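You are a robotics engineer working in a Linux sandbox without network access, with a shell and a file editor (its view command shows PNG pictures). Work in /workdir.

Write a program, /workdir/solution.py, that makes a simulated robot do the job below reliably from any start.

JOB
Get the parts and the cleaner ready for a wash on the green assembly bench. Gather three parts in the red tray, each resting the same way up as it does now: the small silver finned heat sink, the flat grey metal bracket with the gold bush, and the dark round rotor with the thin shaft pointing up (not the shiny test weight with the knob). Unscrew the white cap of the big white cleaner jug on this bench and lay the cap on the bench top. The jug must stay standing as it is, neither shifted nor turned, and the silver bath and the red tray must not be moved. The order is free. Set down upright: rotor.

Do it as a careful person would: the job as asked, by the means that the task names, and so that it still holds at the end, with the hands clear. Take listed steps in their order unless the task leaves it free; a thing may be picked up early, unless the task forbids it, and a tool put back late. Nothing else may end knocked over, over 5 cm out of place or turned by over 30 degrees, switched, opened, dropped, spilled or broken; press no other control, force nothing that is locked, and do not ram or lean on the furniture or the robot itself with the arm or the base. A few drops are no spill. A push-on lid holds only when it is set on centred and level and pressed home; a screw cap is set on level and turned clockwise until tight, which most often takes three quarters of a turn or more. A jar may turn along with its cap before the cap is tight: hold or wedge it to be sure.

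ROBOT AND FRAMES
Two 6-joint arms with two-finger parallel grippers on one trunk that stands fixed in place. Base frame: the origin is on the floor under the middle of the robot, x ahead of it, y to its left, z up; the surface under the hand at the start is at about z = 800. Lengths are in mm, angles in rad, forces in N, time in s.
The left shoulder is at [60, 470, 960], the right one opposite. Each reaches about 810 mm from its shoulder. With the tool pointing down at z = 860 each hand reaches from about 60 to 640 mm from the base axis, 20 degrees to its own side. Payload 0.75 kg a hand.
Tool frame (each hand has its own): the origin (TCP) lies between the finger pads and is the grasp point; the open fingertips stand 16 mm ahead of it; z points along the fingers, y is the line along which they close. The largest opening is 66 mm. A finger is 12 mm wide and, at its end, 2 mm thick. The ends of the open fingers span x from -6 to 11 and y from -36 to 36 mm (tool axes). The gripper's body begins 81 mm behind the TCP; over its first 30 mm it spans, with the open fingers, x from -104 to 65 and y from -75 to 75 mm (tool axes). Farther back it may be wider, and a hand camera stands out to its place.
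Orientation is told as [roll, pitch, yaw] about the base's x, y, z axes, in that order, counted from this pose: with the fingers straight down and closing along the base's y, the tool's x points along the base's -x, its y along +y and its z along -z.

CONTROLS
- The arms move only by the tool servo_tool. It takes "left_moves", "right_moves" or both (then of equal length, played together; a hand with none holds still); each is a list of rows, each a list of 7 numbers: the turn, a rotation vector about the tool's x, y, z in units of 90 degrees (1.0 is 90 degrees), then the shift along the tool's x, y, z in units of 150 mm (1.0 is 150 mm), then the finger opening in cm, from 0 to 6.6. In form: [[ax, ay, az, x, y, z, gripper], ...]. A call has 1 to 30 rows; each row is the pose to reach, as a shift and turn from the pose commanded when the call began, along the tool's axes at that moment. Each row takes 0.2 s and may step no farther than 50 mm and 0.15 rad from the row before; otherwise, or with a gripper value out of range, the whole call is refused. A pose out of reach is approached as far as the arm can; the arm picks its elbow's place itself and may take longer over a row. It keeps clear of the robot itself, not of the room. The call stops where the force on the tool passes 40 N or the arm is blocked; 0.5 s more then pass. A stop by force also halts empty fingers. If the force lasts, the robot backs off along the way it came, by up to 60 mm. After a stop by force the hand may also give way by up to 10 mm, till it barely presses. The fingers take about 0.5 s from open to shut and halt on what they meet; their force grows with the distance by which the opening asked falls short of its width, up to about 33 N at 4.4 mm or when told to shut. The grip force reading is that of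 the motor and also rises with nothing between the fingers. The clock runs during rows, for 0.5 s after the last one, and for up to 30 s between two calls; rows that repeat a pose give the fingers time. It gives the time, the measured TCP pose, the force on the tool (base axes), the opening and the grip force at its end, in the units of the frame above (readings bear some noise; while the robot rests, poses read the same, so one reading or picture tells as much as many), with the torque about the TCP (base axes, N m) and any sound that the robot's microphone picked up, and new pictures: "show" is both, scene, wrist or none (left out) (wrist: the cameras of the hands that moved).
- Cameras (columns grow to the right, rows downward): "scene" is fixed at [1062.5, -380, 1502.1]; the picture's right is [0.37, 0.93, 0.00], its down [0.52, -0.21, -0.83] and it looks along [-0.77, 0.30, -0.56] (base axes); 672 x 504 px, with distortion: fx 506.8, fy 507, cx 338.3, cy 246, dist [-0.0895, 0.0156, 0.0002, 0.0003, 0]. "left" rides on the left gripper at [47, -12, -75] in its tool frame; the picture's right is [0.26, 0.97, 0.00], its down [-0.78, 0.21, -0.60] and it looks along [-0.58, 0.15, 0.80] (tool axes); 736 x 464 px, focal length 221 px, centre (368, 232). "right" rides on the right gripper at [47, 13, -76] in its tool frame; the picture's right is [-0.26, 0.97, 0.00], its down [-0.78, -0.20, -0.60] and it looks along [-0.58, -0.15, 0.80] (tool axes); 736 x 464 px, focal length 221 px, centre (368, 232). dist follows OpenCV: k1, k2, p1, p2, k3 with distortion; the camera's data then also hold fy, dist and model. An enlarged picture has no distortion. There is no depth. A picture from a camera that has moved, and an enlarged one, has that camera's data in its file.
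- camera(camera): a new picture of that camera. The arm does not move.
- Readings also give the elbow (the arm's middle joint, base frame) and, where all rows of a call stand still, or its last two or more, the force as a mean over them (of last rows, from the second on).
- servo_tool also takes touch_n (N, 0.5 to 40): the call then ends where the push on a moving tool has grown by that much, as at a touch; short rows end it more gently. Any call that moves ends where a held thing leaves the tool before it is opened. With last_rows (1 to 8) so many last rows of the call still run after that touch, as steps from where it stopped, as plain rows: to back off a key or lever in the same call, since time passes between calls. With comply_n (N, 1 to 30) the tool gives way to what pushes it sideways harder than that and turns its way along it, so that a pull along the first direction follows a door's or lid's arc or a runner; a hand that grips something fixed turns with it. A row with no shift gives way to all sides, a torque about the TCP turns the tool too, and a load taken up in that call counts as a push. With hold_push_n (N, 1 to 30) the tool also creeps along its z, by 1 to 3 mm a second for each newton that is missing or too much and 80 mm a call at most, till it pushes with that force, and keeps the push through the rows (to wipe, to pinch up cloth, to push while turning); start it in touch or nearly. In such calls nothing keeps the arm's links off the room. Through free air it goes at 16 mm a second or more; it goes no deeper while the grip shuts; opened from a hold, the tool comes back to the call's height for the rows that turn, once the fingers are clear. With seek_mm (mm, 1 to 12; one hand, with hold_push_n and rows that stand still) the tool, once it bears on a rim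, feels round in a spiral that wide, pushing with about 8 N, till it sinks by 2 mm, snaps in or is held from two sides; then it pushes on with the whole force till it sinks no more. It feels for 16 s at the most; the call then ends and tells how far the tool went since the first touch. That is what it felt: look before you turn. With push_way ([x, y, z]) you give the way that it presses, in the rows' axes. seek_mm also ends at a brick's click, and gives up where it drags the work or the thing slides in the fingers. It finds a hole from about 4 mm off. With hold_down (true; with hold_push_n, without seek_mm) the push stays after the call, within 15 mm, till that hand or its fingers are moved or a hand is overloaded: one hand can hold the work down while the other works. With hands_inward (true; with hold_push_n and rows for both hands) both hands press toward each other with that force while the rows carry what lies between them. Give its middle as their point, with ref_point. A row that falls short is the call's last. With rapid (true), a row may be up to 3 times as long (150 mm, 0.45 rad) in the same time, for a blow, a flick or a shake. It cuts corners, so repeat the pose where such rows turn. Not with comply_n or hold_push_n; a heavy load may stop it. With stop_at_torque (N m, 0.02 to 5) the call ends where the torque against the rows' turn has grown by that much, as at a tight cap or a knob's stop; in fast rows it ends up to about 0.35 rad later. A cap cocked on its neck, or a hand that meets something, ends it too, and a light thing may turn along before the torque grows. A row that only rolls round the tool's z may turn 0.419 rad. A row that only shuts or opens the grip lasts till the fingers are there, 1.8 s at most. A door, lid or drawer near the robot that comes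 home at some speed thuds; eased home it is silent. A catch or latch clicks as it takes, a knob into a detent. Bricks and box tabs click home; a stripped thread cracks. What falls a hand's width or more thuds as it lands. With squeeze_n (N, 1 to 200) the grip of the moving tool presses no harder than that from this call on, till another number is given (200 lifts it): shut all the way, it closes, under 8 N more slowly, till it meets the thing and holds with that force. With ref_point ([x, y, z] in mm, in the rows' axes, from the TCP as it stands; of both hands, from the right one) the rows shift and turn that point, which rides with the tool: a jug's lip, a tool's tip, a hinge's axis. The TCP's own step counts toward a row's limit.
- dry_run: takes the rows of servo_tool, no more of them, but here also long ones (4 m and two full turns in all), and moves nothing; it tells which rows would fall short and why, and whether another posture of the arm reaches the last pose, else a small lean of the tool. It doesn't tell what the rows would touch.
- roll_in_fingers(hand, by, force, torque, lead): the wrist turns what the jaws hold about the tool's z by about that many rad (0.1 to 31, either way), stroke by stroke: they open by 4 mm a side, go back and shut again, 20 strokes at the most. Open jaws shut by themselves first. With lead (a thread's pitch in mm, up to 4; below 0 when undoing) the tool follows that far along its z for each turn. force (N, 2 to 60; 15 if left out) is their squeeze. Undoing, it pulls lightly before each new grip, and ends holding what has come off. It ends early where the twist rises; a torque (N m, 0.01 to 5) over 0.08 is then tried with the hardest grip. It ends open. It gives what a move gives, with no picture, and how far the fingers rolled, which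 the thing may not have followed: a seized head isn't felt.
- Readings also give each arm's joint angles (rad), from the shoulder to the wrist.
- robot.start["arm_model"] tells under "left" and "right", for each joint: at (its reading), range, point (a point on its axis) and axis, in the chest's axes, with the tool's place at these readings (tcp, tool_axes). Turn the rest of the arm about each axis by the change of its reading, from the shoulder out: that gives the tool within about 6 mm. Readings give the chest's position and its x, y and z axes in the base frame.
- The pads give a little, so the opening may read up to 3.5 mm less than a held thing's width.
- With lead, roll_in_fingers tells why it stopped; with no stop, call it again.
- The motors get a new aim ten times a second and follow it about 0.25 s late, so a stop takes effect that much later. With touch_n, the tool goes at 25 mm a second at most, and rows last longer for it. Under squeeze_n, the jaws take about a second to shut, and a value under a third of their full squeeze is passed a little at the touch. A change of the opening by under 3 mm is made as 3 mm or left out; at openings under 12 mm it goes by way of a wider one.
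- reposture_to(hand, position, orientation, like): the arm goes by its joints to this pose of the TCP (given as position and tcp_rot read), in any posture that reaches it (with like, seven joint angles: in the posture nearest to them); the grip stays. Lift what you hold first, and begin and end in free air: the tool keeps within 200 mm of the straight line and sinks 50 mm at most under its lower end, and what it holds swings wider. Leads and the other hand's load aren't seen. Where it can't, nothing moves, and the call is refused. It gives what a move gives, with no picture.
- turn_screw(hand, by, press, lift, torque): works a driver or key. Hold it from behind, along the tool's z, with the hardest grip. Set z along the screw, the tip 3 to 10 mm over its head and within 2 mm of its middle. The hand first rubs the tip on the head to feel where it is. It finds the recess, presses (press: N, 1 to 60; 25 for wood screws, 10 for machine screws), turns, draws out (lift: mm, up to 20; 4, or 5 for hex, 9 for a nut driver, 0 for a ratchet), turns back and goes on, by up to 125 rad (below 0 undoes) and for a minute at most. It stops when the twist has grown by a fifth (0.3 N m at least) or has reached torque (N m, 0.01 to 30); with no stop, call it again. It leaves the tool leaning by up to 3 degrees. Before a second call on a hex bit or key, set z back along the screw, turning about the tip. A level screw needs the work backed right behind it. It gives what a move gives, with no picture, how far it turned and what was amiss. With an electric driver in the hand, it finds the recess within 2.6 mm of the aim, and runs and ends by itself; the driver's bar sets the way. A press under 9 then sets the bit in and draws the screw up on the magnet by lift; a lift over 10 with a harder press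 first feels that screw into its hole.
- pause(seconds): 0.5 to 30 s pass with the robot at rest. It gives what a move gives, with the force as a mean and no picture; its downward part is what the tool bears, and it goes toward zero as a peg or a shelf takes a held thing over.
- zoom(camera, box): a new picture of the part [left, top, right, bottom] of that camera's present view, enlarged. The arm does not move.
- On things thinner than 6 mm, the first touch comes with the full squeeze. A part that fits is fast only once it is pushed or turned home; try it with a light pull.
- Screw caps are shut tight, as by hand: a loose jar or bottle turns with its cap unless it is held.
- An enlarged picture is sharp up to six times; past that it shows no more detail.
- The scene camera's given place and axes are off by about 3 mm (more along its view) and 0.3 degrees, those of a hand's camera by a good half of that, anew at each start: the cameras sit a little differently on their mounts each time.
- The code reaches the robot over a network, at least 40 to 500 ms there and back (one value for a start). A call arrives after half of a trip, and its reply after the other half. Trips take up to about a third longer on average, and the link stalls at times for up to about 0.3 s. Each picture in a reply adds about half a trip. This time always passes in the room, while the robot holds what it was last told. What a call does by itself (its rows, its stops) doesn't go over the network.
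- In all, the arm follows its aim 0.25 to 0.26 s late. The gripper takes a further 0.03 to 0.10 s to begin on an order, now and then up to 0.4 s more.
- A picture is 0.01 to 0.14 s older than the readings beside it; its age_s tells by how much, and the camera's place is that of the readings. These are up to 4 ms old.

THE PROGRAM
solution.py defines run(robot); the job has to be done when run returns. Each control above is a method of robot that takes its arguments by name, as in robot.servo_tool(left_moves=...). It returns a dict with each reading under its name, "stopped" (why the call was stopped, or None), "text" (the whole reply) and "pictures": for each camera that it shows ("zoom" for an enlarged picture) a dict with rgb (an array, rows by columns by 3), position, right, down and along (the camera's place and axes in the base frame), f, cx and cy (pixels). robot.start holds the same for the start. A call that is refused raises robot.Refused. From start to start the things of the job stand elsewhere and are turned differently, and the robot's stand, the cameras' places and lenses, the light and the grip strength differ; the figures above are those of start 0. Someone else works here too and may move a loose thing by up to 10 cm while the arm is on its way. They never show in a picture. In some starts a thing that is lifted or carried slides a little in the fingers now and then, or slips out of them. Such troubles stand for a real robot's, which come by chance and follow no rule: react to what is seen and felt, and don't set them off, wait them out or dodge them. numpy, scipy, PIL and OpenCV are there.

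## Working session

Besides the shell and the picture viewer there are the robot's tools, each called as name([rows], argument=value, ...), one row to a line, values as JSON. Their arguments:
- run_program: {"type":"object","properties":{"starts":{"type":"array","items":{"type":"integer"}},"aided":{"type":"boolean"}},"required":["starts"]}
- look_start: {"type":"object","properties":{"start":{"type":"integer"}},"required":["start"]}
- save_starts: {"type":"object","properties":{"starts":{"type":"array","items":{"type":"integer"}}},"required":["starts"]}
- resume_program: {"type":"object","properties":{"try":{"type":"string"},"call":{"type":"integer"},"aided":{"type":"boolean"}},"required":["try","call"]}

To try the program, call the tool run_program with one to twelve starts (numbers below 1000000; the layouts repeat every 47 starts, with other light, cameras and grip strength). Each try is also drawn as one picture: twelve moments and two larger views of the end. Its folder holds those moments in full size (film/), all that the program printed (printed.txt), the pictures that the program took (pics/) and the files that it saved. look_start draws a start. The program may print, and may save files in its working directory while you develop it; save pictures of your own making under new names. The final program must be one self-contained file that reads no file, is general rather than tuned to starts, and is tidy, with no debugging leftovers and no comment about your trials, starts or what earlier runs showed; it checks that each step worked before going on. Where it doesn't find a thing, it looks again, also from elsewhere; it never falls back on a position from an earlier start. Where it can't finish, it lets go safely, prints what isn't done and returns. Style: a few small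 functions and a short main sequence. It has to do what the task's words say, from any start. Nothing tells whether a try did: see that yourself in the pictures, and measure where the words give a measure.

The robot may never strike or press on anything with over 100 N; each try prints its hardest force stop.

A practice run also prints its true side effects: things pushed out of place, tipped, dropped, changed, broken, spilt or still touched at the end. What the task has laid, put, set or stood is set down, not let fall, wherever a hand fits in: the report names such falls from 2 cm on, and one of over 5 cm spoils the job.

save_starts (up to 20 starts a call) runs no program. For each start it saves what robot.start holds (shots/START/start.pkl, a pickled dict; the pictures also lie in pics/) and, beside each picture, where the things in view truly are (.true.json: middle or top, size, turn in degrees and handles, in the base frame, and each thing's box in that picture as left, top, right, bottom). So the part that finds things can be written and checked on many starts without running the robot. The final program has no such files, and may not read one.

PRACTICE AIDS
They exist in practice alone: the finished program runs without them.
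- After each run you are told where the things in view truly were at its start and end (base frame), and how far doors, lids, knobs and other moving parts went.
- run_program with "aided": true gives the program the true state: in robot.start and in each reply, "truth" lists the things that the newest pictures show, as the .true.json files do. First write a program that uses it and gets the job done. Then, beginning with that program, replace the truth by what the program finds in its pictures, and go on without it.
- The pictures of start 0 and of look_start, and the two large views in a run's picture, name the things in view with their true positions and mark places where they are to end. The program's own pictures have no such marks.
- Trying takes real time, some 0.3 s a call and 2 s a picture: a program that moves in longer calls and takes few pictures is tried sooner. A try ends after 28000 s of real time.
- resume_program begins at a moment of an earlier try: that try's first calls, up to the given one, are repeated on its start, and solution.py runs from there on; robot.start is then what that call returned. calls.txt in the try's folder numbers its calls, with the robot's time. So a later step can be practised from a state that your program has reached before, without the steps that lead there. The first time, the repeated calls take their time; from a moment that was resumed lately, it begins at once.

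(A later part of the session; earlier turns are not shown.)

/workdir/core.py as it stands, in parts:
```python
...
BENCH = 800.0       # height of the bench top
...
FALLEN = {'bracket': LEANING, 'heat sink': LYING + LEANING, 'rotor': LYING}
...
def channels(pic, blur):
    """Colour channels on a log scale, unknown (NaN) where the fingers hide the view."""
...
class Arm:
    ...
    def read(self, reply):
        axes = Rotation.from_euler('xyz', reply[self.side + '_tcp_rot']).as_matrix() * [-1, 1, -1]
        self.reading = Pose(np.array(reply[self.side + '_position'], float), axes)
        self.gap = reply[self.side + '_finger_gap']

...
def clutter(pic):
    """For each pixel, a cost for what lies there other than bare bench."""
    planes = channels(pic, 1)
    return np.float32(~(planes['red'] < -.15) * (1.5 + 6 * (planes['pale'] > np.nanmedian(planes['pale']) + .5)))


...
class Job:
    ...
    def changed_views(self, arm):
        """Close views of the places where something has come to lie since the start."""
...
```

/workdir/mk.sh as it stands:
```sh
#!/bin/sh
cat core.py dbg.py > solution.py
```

```bash
cd /workdir; sed -n 660,960p core.py; cat dbg.py
```

```text
def carry_height(name, start, end, things):
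    """How high a thing has to be lifted to pass over the tray's wall and the parts near its way."""
    tops = [BENCH + 24]
    for other in set(PARTS).intersection(things) - {name}:
        corners = things[other].of(SHAPES[other].corners)
        apart = np.linalg.norm((corners[:, None] - np.linspace(start.place, end.place, 40))[..., :2], axis=-1)
        tops += list(corners[apart.min(1) < SHAPES[name].radius + 20, 2] - 4)
    return max(tops) + 30 - BENCH


# ---------------------------------------------------------------- the job

class Job:
    def __init__(self, robot):
        self.robot = robot
        self.left, self.right = Arm(robot, 'left'), Arm(robot, 'right')
        self.things = {}                # where each thing was last seen
        self.pictures = {}              # the picture that it was found in
        self.doubts = []                # places where a closer look did not show the thing
        self.done = set()
        self.tries = Counter()          # how often the hand has gone for each part
        self.strokes = 0                # how many the cap has had
        self.cap_off = False
        self.scene_shift = np.zeros(3)  # from the scene camera's figures to the right hand's

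    @property
    def missing(self):
        return [name for name in PARTS if name not in self.done]

    # ------------------------------------------------------------ looking

    def scene(self, centre, reach, height):
        pic = enlarge(self.robot, 'scene', self.robot.start['pictures']['scene'], centre, reach, height)
        return {**pic, 'position': pic['position'] + self.scene_shift}

    def scene_views(self, arm):
        """Views of the bench within the arm's reach: whole, then piece by piece."""
        yield self.scene, arm.cells.mean(0), 390
        for cell in arm.cells:
            yield self.scene, cell, 220

    def hand_views(self, arm):
        """The same from the hand, and then from the scene camera with the arm standing elsewhere."""
        for cell in arm.cells:
            arm.travel(arm.lookout(cell, 1190))
            yield arm.look, cell, 220
        yield from self.scene_views(arm)

    def changed_views(self, arm):
        """Close views of the places where something has come to lie since the start."""
        before, now = self.robot.start['pictures']['scene'], self.robot.camera(camera='scene')['pictures']['scene']
        change = np.max([np.abs(plane - channels(before, 1)[key]) for key, plane in channels(now, 1).items()], 0)
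        grid = grid_round(arm.cells.mean(0), 390)
        fresh = sample(change * (clutter(now) > 0), project(now, grid + UP * 15 - self.scene_shift)) > .4
        count, blobs = cv2.connectedComponents(cv2.morphologyEx(np.uint8(fresh), cv2.MORPH_OPEN, np.ones((2, 2))))
        for blob in (standing(grid[blobs == k].mean(0)) for k in range(1, count)):
            if all(blob.distance(self.things[name]) > 30 for name in self.done.intersection(PARTS)):
                yield self.scene, blob.place, 40

    def sightings(self, name, views, tilts):
        """The likely matches in these views, each scored in an enlarged picture of its own."""
        shape = SHAPES[name]
        for look, centre, reach in views:
            wide = look(centre, reach + shape.radius / 2, shape.box[1][2])
            for tilt in tilts:
                guess, slack = shape.resting(centre, turn(tilt)), .07 if any(tilt) else .005
                for score, pose in ranked(matches(wide, shape, guess, reach, slack, 6))[:2]:
                    if score > shape.sure - .25:
                        place = np.append(pose.place[:2], BENCH)
                        pic = look(place, shape.radius + 60, shape.box[1][2])
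                        score, pose = best_of(matches(pic, shape, shape.resting(place, guess.axes), 20, slack))
                        yield score - .15 * self.doubted(name, pose), pose, pic

    def doubted(self, name, pose):
        return sum(other == name and pose.distance(seen) < 25 and abs(pose.tilt - seen.tilt) < .2
                   for other, seen in self.doubts)

    def sees(self, name, views, tilts=((0, 0, 0),)):
        """Go through the views till the thing is seen for sure; failing that, a fair match will do."""
        shape, found = SHAPES[name], []
        for sighting in self.sightings(name, views, tilts):
            found = ranked(found + [sighting])
            if sighting[0] > shape.sure:
                break
        if not found or found[0][0] < shape.sure - .17:
            return False
        _, pose, self.pictures[name] = found[0]
        self.things[name] = pose if pose.tilt > LEVEL else standing([*pose.place[:2], BENCH], pose.yaw)
        return True

    def find(self, arm, *names):
        """Those of the things that the scene camera shows; if it shows none, the hand looks for them."""
        arm.park()
        found = [name for name in names if self.sees(name, self.scene_views(arm))
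                 or (self.tries[name] and self.sees(name, self.changed_views(arm), FALLEN[name]))]
        found = found or [name for name in names if self.sees(name, self.hand_views(arm))]
        if not found:
            raise Trouble(f'not found: {", ".join(names)}')
        return found

    def measure(self, arm, name, guess):
        try:
            self.things[name] = arm.inspect(name, guess)
        except Trouble:
            self.doubts.append((name, guess))
            raise
        return self.things[name]

    def survey(self):
        """Measure the tray from the hand, and see which parts stand in it."""
        self.find(self.right, 'tray')
        arm, guess = self.right, self.things['tray']
        arm.travel(arm.lookout(guess.place, 1060))
        self.scene_shift = self.scene_shift + (self.measure(arm, 'tray', guess).place - guess.place) * [1, 1, 0]
        for name in self.done.intersection(PARTS):
            self.done.remove(name)
            with suppress(Trouble):
                self.confirm(name, arm.inspect(name, self.things[name]))

    def confirm(self, name, pose):
        """Count the part as done if it stands on the tray's floor."""
        on_floor = pose.tilt < .2 and pose.place[2] < self.things['tray'].place[2] + 18
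        if on_floor and in_tray(self.things, pose.of(SHAPES[name].corners), 5):
            self.done.add(name)
        return name in self.done

    def tray_has_moved(self):
        """See if someone has moved the tray; what stands in it goes along."""
        old, shape = self.things['tray'], SHAPES['tray']
        score, new = best_of(matches(self.scene(old.place, 280, 22), shape, old, 130))
        twist = wrapped(new.yaw - old.yaw, np.pi)
        if score < shape.sure or (new.distance(old) < 12 and abs(twist) < .1):
            return False
        new = standing([*new.place[:2], old.place[2]], old.yaw + twist)
        for name in self.done.intersection(PARTS) | {'tray'}:
            self.things[name] = new.then(old.inverse).then(self.things[name])
        return True

    def tray_places(self):
        return self.things['tray'].of(list(product(range(-80, 81, 10), range(-40, 41, 10), [FLOOR])))

    def bare_places(self, look, centre):
        """Places near `centre` with nothing but green bench round them."""
        pic = look(centre, 200, 0)
        grid = grid_round(centre, 180)
        green = sample(clutter(pic), project(pic, grid)) == 0
        room = 10 * cv2.distanceTransform(np.pad(green, 1).astype(np.uint8), cv2.DIST_L2, 5)[1:-1, 1:-1]
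        if room.max() < 45:
            raise Trouble('there is no free place on the bench')
        return grid[room >= min(room.max() - 10, 70)]

    # ------------------------------------------------------------ handling

    def check_room(self, arm, name, grip):
        if effort(arm, name, grip, self.things[name], self.things, False) > 60:
            self.doubts.append((name, self.things[name]))
            raise Trouble(f'the hand has no room at the {name}')

    def hover(self, arm, names, places):
        """Choose the part to take next and measure it from above; returns it with its grip and its spot."""
        for _ in range(3):
            choices = {name: offers(arm, name, self.pictures[name], places, self.things) for name in names}
            _, name, grip, spot = min(plans(choices), key=lambda plan: plan[0] + 4 * self.tries[plan[1]])
            guess = self.things[name]
            self.check_room(arm, name, grip)
            arm.travel(guess.then(grip).backed(70, 20))
            self.tries[name] += 1
            part = self.measure(arm, name, guess)
            if part.distance(guess) < 30 and np.linalg.norm(spin_between(guess.axes, part.axes)) < .25:
                break
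            self.tries[name] -= 1
        return name, grip, spot

    def take(self, arm, name, grip):
        """Look once more from close by, put the fingers round the thing and shut them."""
        arm.reach(self.things[name].then(grip).backed(30), 3, 25)
        target = self.measure(arm, name, self.things[name]).then(grip)
        self.check_room(arm, name, grip)
        arm.reach(target.raised(5), 2.5, 10)
        if arm.pose.distance(target) > 6 or arm.pose.place[2] > target.place[2] + 10:
            raise Trouble(f'the fingers do not get round the {name}')
        arm.grip(GRIPS[name].ready)
        arm.move(target)
        arm.shut_on(name)

    def carry(self, arm, name, spot, grip):
        """Lift the part from where it was taken and bring it over the spot."""
        height = carry_height(name, arm.pose, spot, self.things)
        taken = self.things[name].then(grip)
        arm.reach(arm.pose.raised(taken.place[2] + height - arm.pose.place[2]), 6, 15)
        arm.cross(spot.then(release(name, grip)).raised(height - FLOOR), 25)

    def set_down(self, arm, name, spot, grip):
        """Lower the thing onto the spot, let go, and see that it stands there."""
        target = spot.then(release(name, grip))
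        arm.reach(target.raised(30), 3, 25)
        arm.move(target, 8)
        arm.grip(min(arm.gap + 14, OPEN))
        arm.move(target.raised(55), 20)
        arm.grip(OPEN)
        arm.move(target.backed(70, 20))
        return self.measure(arm, name, spot)

    def stand_up(self, arm, name):
        """Take a part that lies on its side and stand it on the bench again."""
        places = self.bare_places(self.scene, arm.cells.mean(0) - [0, 60, 0])
        _, grip, spot = self.hover(arm, [name], places[::3])
        self.take(arm, name, grip)
        self.carry(arm, name, spot, grip)
        self.set_down(arm, name, spot, grip)

    def gather(self):
        """Bring the next part into the tray."""
        arm = self.right
        names = self.find(arm, *self.missing)
        self.tray_has_moved()
        for name in names:
            if self.things[name].tilt > TIPPED:
                return self.stand_up(arm, name)
        name, grip, spot = self.hover(arm, names, self.tray_places())
        if self.confirm(name, self.things[name]):
            return
        self.take(arm, name, grip)
        for _ in range(3):
            self.carry(arm, name, spot, grip)
            if not self.tray_has_moved():
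                break
            spot = best_spot(arm, name, grip, self.tray_places(), self.things)
        if not self.confirm(name, self.set_down(arm, name, spot, grip)):
            raise Trouble(f'the {name} is not in the tray')

    def unscrew(self, arm):
        """Turn the gripped cap stroke by stroke, till it follows a light pull."""
        while self.strokes < 2 * STROKES:
            arm.shut_on('cap')
            arm.roll(STROKE)
            self.strokes += 1
            if self.strokes >= STROKES:
                start = arm.pose
                with suppress(Trouble):
                    arm.move(start.raised(10), 4)
                if arm.holds('cap') and arm.pose.place[2] > start.place[2] + 5:
                    return
                arm.move(start, 5)
            arm.grip(58)
            arm.roll(-STROKE)
        raise Trouble('the cap does not come off')

    def uncap(self):
        """Take the cap off the jug and lay it on the bench."""
        arm, grip = self.left, Pose(UP * 19, tool_axes(0, 0))
        if self.cap_off:
            self.find(arm, 'cap')
            arm.travel(arm.lookout(self.things['cap'].place, 1160))
            cap = self.measure(arm, 'cap', self.things['cap'])
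        else:
            self.find(arm, 'bath')
            guess = self.things['bath']
            arm.travel(guess.raised(CAP_BASE).then(grip).backed(65))
            jug = arm.inspect('bath', guess)
            places = self.bare_places(arm.look, guess.place + [50, 280, 0])
            cap = standing(jug.place + UP * CAP_BASE, jug.yaw - STROKE / 2)
            arm.reach(cap.then(grip).backed(30), 3, 25)
            arm.reach(cap.then(grip).backed(8), 2, 12)
            if arm.reach(arm.inspect('cap', cap).then(grip), 1.2, 12) > 4:
                raise Trouble('the fingers do not get round the cap')
            self.unscrew(arm)
            arm.move(arm.pose.raised(40), 15)
            self.cap_off = True
            spot = best_spot(arm, 'cap', grip, places, self.things)
            arm.cross(spot.then(grip).raised(arm.pose.place[2] - spot.then(grip).place[2]))
            cap = self.set_down(arm, 'cap', spot, grip)
        if abs(cap.place[2] - BENCH) > 20:
            raise Trouble('the cap does not lie on the bench')
        self.done.add('cap')
        arm.park()

    def attempt(self, step):
        """Try a step. If it fails, put down what a hand still carries and draw the hand back."""
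        try:
            step()
            return True
        except (Trouble, self.robot.Refused) as trouble:
            print(f'{step.__name__}:', trouble)
            arm = self.left if step == self.uncap else self.right
            with suppress(Trouble):
                if arm.opening == 0 and arm.gap > 20 and (arm is self.right or self.cap_off):
                    arm.move(arm.pose.raised(BENCH + 19 - arm.pose.place[2]), 10)
            arm.grip(min(arm.gap + 14, OPEN))
            with suppress(Trouble):
                arm.move(arm.pose.raised(55), 20)
                arm.grip(OPEN)
                arm.park()


def run(robot):
    job = Job(robot)
    for _ in range(3):
        if 'cap' not in job.done:
            job.attempt(job.uncap)


# ======== development only ========
import pickle as _pk, time as _time, traceback as _tb
np.set_printoptions(suppress=True, precision=1, linewidth=200)
_TN = {'heat sink':'heat sink','bracket':'bracket','rotor':'magnet rotor','tray':'tray','bath':'cleaner jug cap','jug':'cleaner jug cap','cap':'cleaner jug cap'}
_T, _S = {}, {'t': 0, 'n': 0, 'calls': 0}
_log = open('log.txt', 'w')
def _p(*a): print(f"[{_S['calls']} {_S['t']:.0f}s]", *a, file=_log, flush=True)
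def _tr(name):
    t = _T.get(_TN[name]); return f"true {t['centre']} {t.get('yaw')} tilt {t.get('tilt')}" if t else ''
def _ps(p): return f"{p.place} {np.degrees(p.yaw):.0f}" + (f' TILT {np.degrees(p.tilt):.0f}' if p.tilt > .01 else '')
class _Spy:
    def __init__(s, r): s._r = r; s.start = r.start; s.Refused = r.Refused; s._t(r.start)
    def _t(s, rep):
        for t in rep.get('truth') or []:
            if t['name'] == 'tray' and t['centre'][1] > 400: continue
            o = _T.get(t['name'])
            if o and t['name'] in ('tray', 'cleaner jug', 'ultrasonic bath') and (np.linalg.norm(np.subtract(o['centre'], t['centre'])) > 1.5 or abs(wrapped(o['yaw'] - t['yaw'], 360)) > 1.5): _p('MOVED', t['name'], o['centre'], o['yaw'], t['centre'], t['yaw'])
            _T[t['name']] = t
        _S['t'] = rep.get('time_s', _S['t']); _S['rep'] = rep
    def __getattr__(s, k):
        def f(*a, **kw):
            rep = getattr(s._r, k)(*a, **kw); _S['calls'] += 1; s._t(rep)
            if rep.get('stopped') or 'short' in rep['text'] or 'measured one' in rep['text'] or 'sound' in rep['text'].lower():
                _p('   TEXT', ' / '.join(l for l in rep['text'].split('\n') if not l.startswith(('left_', 'right_', 'chest', 'time_s')))[:400])
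            return rep
        return f
def _wrap(owner, name, after):
    old = getattr(owner, name) if isinstance(owner, type) else globals()[name]
    def new(*a, **k):
        try: r = old(*a, **k)
        except Trouble as e: after(e, *a, **k); raise
        after(r, *a, **k); return r
    setattr(owner, name, new) if isinstance(owner, type) else globals().__setitem__(name, new)
def _mv(r, a, target, *x, **k):
    rep = _S['rep']; s = a.side
    _p('     move', s[0], target.place, 'err', a.pose.place - target.place, np.degrees(spin_between(target.axes, a.pose.axes)), 'F', np.array(rep[s+'_force']).round(), 'g', a.gap, 'q', np.array(rep[s+'_joint angles'])[[0,1,3,4,5,6]], r or '')
_wrap(Arm, 'move', _mv)
_wrap(Arm, 'grip', lambda r, a, o: _p('   grip', round(o), '->', a.gap, a.pose.place, 'F', np.array(_S['rep'][a.side+'_force']).round()))
_wrap(Arm, 'roll', lambda r, a, o: _p('   roll', o, a.gap, a.pose.place, 'F', np.array(_S['rep'][a.side+'_force']).round(), 'Tz', _S['rep'][a.side+'_wrist_torque'][2]))
def _keep(r, *a, **k): _S['pic'] = r
_wrap(Arm, 'look', _keep)
_sc = []
_wrap(None, 'matches', lambda r, *a, **k: _sc.append(round(float(best_of(r)[0]), 2)))
def _ins(r, a, name, guess, *x, **k):
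    _S['n'] += 1
    _pk.dump(dict(name=name, pic=_S['pic'], guess=tuple(guess), tcp=a.reading.place, side=a.side, truth=dict(_T), seen=None if isinstance(r, Exception) else tuple(r)), open(f"ins{_S['n']:02d}.pkl", 'wb'))
    _p(f"INSPECT {_S['n']}", name, list(_sc), r if isinstance(r, Exception) else _ps(r), 'guess', _ps(guess), _tr(name), 'skew', np.degrees(Rotation.from_matrix(a.skew).as_rotvec())); _sc.clear()
_wrap(Arm, 'inspect', _ins)
def _fd(r, j, name, *x, **k): _p('FIND', name, list(_sc)[:12], r and _ps(j.things[name]), _tr(name)); _sc.clear()
_wrap(Job, 'sees', _fd)
def _clr(j, name, grip, spot, h): return round(min(12-4*np.log(crowding(hand_points(name, grip, spot, h), *b)) for b in obstacles(j.things, name, spot.place)))
def _hv(r, j, arm, names, places):
    if not isinstance(r, Exception): _p('PLAN', r[0], 'angle', round(np.degrees(r[1].yaw)), 'lean', round(float(np.arctan2(-r[1].axes[2,0], -r[1].axes[2,2])), 2), 'effort', round(float(effort(arm, r[0], r[1], j.things[r[0]], j.things, False))), round(float(effort(arm, r[0], release(r[0], r[1]), r[2], j.things, True))), 'spot', _ps(r[2]), 'clear', _clr(j, r[0], r[1], j.things[r[0]], False), _clr(j, r[0], release(r[0], r[1]), r[2], True))
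_wrap(Job, 'hover', _hv)
_wrap(Job, 'tray_has_moved', lambda r, j: (_p('TRAY', list(_sc), r), _sc.clear()))
_wrap(None, 'carry_height', lambda r, *a: _p('CARRY', round(r)))
_print = print
def print(*a, **k):
    _print(*a, **k)
    if 'file' not in k: _p('SAYS', *a)
_run = run
def run(robot):
    try: _run(_Spy(robot))
    except Exception: _p(_tb.format_exc()); print(_tb.format_exc()[-600:])
    _p('END')
```

```bash
cd /workdir; sed -n 953,975p core.py; cat res.sh sm.sh lg.sh; ls runs | tail -20; ./sm.sh 028_start11 | head -60
```

```text
                arm.park()


def run(robot):
    job = Job(robot)
    for _ in range(3):
        if 'cap' not in job.done:
            job.attempt(job.uncap)
    for _ in range(8):
        if job.attempt(job.survey):
            if not job.missing:
                break
            while job.missing and job.attempt(job.gather):
                pass
    job.attempt(job.right.park)
    for name in (*PARTS, 'cap'):
        if name not in job.done:
            print(f'Not done: the {name} is not known to be in its place.')
#!/bin/sh
# res.sh RUNNO : notable lines of each try
for d in runs/$1_*; do echo "== $d $(tail -1 $d/log.txt)"; grep -h "SAYS\|MOVED\|TILT\|Error\|stops so far.*stopped.*force" $d/log.txt | sed -e 's/right joints allow.*\]//; s/; the commanded pose.*//; s/(the readings.*//; s/\.0//g; s/  */ /g' | cut -c1-170; done
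#!/bin/sh
# sm.sh run from to : summary of a log
./lg.sh $1 ${2:-0} ${3:-9999} 400 | grep -v " move \| grip \| roll " | sed -e 's/ guess \[[^]]*\] -*[0-9]*//; s/ tilt 0//; s/\.0//g; s/INSPECT/I/; s/the commanded pose is now the measured one//; s/(the readings are from after the stop)//' | cut -c1-${4:-150}
#!/bin/sh
# lg.sh run from to
f=runs/$1/log.txt
sed -e 's/right joints allow.*\]//; s/  */ /g; s/\[ /[/g; s/ \]/]/g' $f | awk -v a=$2 -v b=$3 '{split($1,x,"["); n=x[2]+0; if(n>=a&&n<=b)print}' | cut -c1-${4:-190}
025_start19
025_start20
025_start21
025_start22
025_start3
025_start7
026_start0
026_start1
026_start2
026_start4
026_start5
026_start6
027_start10
027_start4
027_start6
027_start8
028_start11
028_start12
028_start4
028_start8
[2 0s] FIND bath [0.63, 0.65] [363. 263.8 800.] -0 true [354, 266, 1108] 0
[4 0s] FIND tray [0.95, 0.94] [413.3 27.2 800.] 108 true [404, 29, 811] -72
[7 7s] I 1 tray [0.8] [422.9 16.5 805.2] 108 true [404, 29, 811] -72 skew [0.1 -2.7 -5.]
[11 11s] FIND bracket [0.86, 0.86] [601.5 -203.9 800.] 137 true [583, -191, 811] 137
[13 11s] FIND heat sink [0.86, 0.75] [387. -223. 800.] 61 true [370, -211, 811] -119
[15 11s] FIND rotor [0.89, 0.85] [611.9 -296.9 800.] -0 true [594, -284, 825] -166
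[16 11s] TRAY [0.94] False
[19 23s] I 2 rotor [0.8, 0.8, 0.8, 0.8, 0.8] [592.7 -285.6 797.7] -0 true [594, -284, 825] -166 skew [0.8 0.8 -5.]
[19 23s] PLAN rotor angle 45 lean 0.33 effort 1 0 spot [466.6 -22.1 809.2] -0 clear 29 19
[22 26s] I 3 rotor [0.84, 0.84, 0.83, 0.84, 0.84] [593.4 -282.8 796.1] -0 true [594, -284, 825] -166 skew [1.9 0.4 -5.]
[34 44s] SAYS gather: SABOTAGE
[42 53s] FIND tray [0.95, 0.94] [422.8 16.6 800.] 108 true [404, 29, 811] -72
[45 58s] I 4 tray [0.8] [424.6 13.6 803.7] 108 true [404, 29, 811] -72 skew [-0.3 -2.4 -5.2]
[49 62s] FIND bracket [0.86, 0.86] [603.3 -206.9 800.] 137 true [583, -191, 811] 137
[51 62s] FIND heat sink [0.86, 0.75] [388.7 -225.9 800.] 61 true [370, -211, 811] -119
[65 62s] FIND rotor [0.65, 0.45, 0.44, 0.54, 0.45, 0.45, 0.53, 0.46, 0.56, 0.47, 0.59, 0.58] False true [615, -281, 818] 20 tilt 90
[66 62s] FIND rotor [] False true [615, -281, 818] 20 tilt 90
[67 62s] TRAY [0.94] False
[70 81s] I 5 bracket [0.92] [586. -194.6 799.5] 136 true [583, -191, 811] 137 skew [2.2 -3.2 -5.2]
[70 81s] PLAN bracket angle 180 lean 0.66 effort 1 0 spot [412.5 51.7 807.7] -135 clear 23 22
[72 82s] I 6 bracket [0.82] [585.7 -194.7 800.1] 136 true [583, -191, 811] 137 skew [2.3 -3.3 -5.2]
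[77 88s] CARRY 54
[81 95s] TRAY [0.86] False
[89 104s] I 7 bracket [0.93] [411.7 49.4 799.6] -135 true [409, 49, 815] -134 skew [4. -1.6 -5.3]
[94 110s] FIND heat sink [0.86, 0.75] [388.7 -225.9 800.] 61 true [370, -211, 811] -119
[109 110s] FIND rotor [0.65, 0.49, 0.42, 0.58, 0.45, 0.46, 0.53, 0.5, 0.46, 0.54, 0.44, 0.45] False true [615, -281, 818] 20 tilt 90
[111 110s] FIND rotor [0.43] False true [615, -281, 818] 20 tilt 90
[112 110s] TRAY [0.94] False
[115 124s] I 8 heat sink [0.88] [370.3 -212. 796.6] 61 true [370, -211, 811] -119 skew [2. -0.8 -5.3]
[115 124s] PLAN heat sink angle 0 lean 0 effort 0 1 spot [436.2 -56.2 807.7] 105 clear 44 20
[117 126s] I 9 heat sink [0.89] [371.5 -212.8 795.6] 61 true [370, -211, 811] -119 skew [1.2 -0.5 -5.3]
[125 138s] SAYS gather: SABOTAGE
[133 148s] FIND tray [0.94, 0.93] [424.6 13.6 800.] 108 true [404, 29, 811] -72
[136 152s] I 10 tray [0.91] [408.7 27.7 793.6] 108 true [404, 29, 811] -72 skew [2.6 -0.9 -4.6]
[137 152s] I 11 bracket [0.94] [411.2 48.9 800.2] -134 true [409, 49, 815] -134 skew [3.1 -1. -4.6]
[144 156s] FIND heat sink [0.37, 0.24, 0.39, 0.36, 0.33] False true [443, -108, 831] -69 tilt 90
[153 156s] FIND heat sink [0.25, 0.21, 0.21, 0.2, 0.2, 0.41, 0.41, 0.6, 0.61, 0.61, 0.58, 0.58] [444.4 -109.5 818.6] 127 TILT 29 true [443, -108, 831]
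[165 156s] FIND rotor [0.69, 0.55, 0.55, 0.49, 0.63, 0.62, 0.55, 0.53, 0.42, 0.57, 0.51, 0.47] [440. -104.9 800.] -0 true [615, -281, 818] 20 tilt 90
[166 156s] TRAY [0.94] False
[169 187s] I 12 rotor [0.47, 0.47, 0.47, 0.47, 0.48] the hand does not see the rotor where it was expected true [615, -281, 818] 20 tilt 90 skew [3.1 
[169 187s] SAYS gather: the hand does not see the rotor where it was expected
[176 196s] FIND tray [0.94, 0.93] [408.7 27.6 800.] 108 true [404, 29, 811] -72
[179 201s] I 13 tray [0.91] [409.4 27.2 794.4] 108 true [404, 29, 811] -72 skew [2.6 -1.1 -4.6]
[180 201s] I 14 bracket [0.94] [411.2 48.7 800.4] -134 true [409, 49, 815] -134 skew [3.2 -1.2 -4.6]
[187 205s] FIND heat sink [0.44, 0.29, 0.4, 0.35, 0.31] False true [443, -108, 831] -69 tilt 90
[196 205s] FIND heat sink [0.27, 0.22, 0.21, 0.2, 0.21, 0.41, 0.4, 0.6, 0.62, 0.61, 0.57, 0.59] [445.1 -109.9 817.9] 126 TILT 28 true [443, -108, 831]
[209 205s] FIND rotor [0.7, 0.59, 0.59, 0.5, 0.67, 0.56, 0.61, 0.55, 0.45, 0.45, 0.55, 0.47] False true [615, -281, 818] 20 tilt 90
[212 205s] FIND rotor [0.81, 0.82] [611.3 -260.2 818.8] 45 TILT 88 true [615, -281, 818] 20 tilt 90
[213 205s] TRAY [0.94] False
[217 240s] I 15 rotor [0.79, 0.79, 0.8, 0.8, 0.79] [606.6 -253.7 817.1] 140 TILT 91 TILT 88 true [615, -281, 818] 20 tilt 90 skew [3.2 -1.2 -4.6]
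[217 240s] PLAN rotor angle -75 lean 0.8 effort 35 7 spot [590. -174.9 800.] 165 clear 157 63
[222 246s] I 16 rotor [0.76, 0.76, 0.78, 0.77, 0.77] [605.2 -253.9 815.6] 136 TILT 91 TILT 91 true [615, -281, 818] 20 tilt 90 skew [3.2 -1.2 -4.6]
[227 255s] CARRY 54
[229 262s] TEXT right hand out of reach, approached as far as the arm can: row 22 (row 22: joint 5 at its end (1 is at the shoulder); short by 2 mm an
[230 264s] TEXT / stops so far: 1, the hardest at 40 N / stopped in row 3 (right hand): the force on the tool passed its limit at 40 N ; 
[231 265s] TEXT / stops so far: 2, the hardest at 40 N / stopped in row 3 (right hand): the force on the tool passed its limit at 40 N ; 
[232 267s] TEXT / stops so far: 3, the hardest at 40 N / stopped in row 7 (right hand): the force on the tool passed its limit at 40 N ; 
[243 282s] I 17 rotor [0.83, 0.83, 0.83, 0.83, 0.83] [584.6 -172.8 796.2] 165 true [587, -174, 825] 129 skew [0.7 2.5 -4.7]
[251 289s] FIND heat sink [0.4, 0.29, 0.41, 0.34, 0.34] False true [443, -108, 831] -69 tilt 90
[260 289s] FIND heat sink [0.22, 0.22, 0.21, 0.2, 0.2, 0.41, 0.41, 0.6, 0.61, 0.61, 0.58, 0.58] [445.1 -110.3 818.5] 127 TILT 29 true [443, -108, 831]
```

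```bash
cd /workdir; ls runs/028_start11/pics | head -60; grep -n "camera" runs/028_start11/calls.txt | grep -v zoom | head
```

```text
000_left.json
000_left.png
000_right.json
000_right.png
000_scene.json
000_scene.png
001_zoom.json
001_zoom.png
002_zoom.json
002_zoom.png
003_zoom.json
003_zoom.png
004_zoom.json
004_zoom.png
008_zoom.json
008_zoom.png
012_zoom.json
012_zoom.png
013_zoom.json
013_zoom.png
014_zoom.json
014_zoom.png
015_zoom.json
015_zoom.png
016_zoom.json
016_zoom.png
017_zoom.json
017_zoom.png
018_zoom.json
018_zoom.png
022_zoom.json
022_zoom.png
025_zoom.json
025_zoom.png
049_zoom.json
049_zoom.png
050_zoom.json
050_zoom.png
054_zoom.json
054_zoom.png
057_zoom.json
057_zoom.png
058_zoom.json
058_zoom.png
060_zoom.json
060_zoom.png
061_zoom.json
061_zoom.png
062_zoom.json
062_zoom.png
063_zoom.json
063_zoom.png
064_zoom.json
064_zoom.png
065_zoom.json
065_zoom.png
066_zoom.json
066_zoom.png
068_zoom.json
068_zoom.png
66:66 73.2 s camera
110:110 119.0 s camera
145:145 162.4 s camera
188:188 211.1 s camera
210:210 230.3 s camera
252:252 294.9 s camera
290:290 345.1 s camera
328:328 403.9 s camera
369:369 461.3 s camera
413:413 521.3 s camera
```

```bash
cd /workdir; ls runs/028_start11/pics | grep scene; cat > t30.py <<'E'
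import json,sys,numpy as np,cv2
from PIL import Image
from core import *
def load(p):
    j=json.load(open(p+'.json')); d={k:(np.array(v) if isinstance(v,list) else v) for k,v in j.items()}; d['rgb']=np.array(Image.open(p+'.png').convert('RGB')); return d
r=sys.argv[1]
b=load(f'runs/{r}/pics/000_scene'); n=load(f'runs/{r}/pics/{sys.argv[2]}_scene')
change = np.max([np.abs(plane - channels(b, 1)[key]) for key, plane in channels(n, 1).items()], 0)
cl=clutter(n)>0
box=(slice(200,400),slice(150,450))
ims=[b['rgb'][box],n['rgb'][box],np.dstack([np.uint8(np.clip(change*400,0,255))[box]]*3),np.dstack([np.uint8(cl*255)[box]]*3)]
Image.fromarray(np.vstack([np.hstack(ims[:2]),np.hstack(ims[2:])])).resize((1200,800)).save('v30.png')
E
python3 t30.py 028_start11 $(ls runs/028_start11/pics | grep scene.png | sed -n 2p | cut -c1-3)
```

```text
000_scene.json
000_scene.png
077_scene.json
077_scene.png
128_scene.json
128_scene.png
168_scene.json
168_scene.png
215_scene.json
215_scene.png
238_scene.json
238_scene.png
284_scene.json
284_scene.png
324_scene.json
324_scene.png
364_scene.json
364_scene.png
407_scene.json
407_scene.png
453_scene.json
453_scene.png
503_scene.json
503_scene.png
```

View /workdir/v30.png

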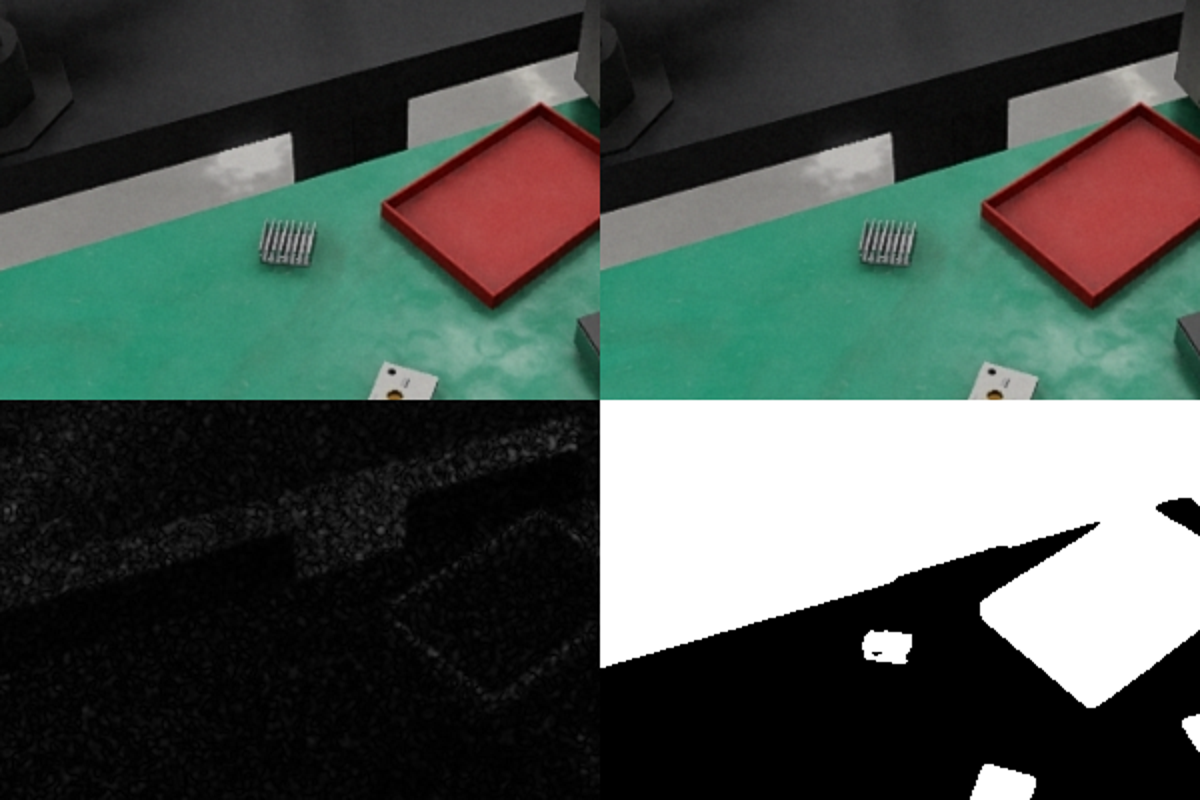

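```bash
cd /workdir; python3 - <<'E'
s=open('core.py').read()
s=s.replace('''    def changed_views(self, arm):
        """Close views of the places where something has come to lie since the start."""
''','''    def changed_views(self, arm, name):
        """Close views of where the part was last seen, and of where something has come to lie since the start."""
        yield self.scene, np.append(self.things[name].place[:2], BENCH), 60
''')
s=s.replace("self.changed_views(arm), FALLEN","self.changed_views(arm, name), FALLEN")
open('core.py','w').write(s)
E
grep -n CARRY core.py; ./mk.sh
```

```text
18:CARRY = 70.0        # how high things are lifted to be carried
581:    for pose in (tool, tool.raised(CARRY)):
```

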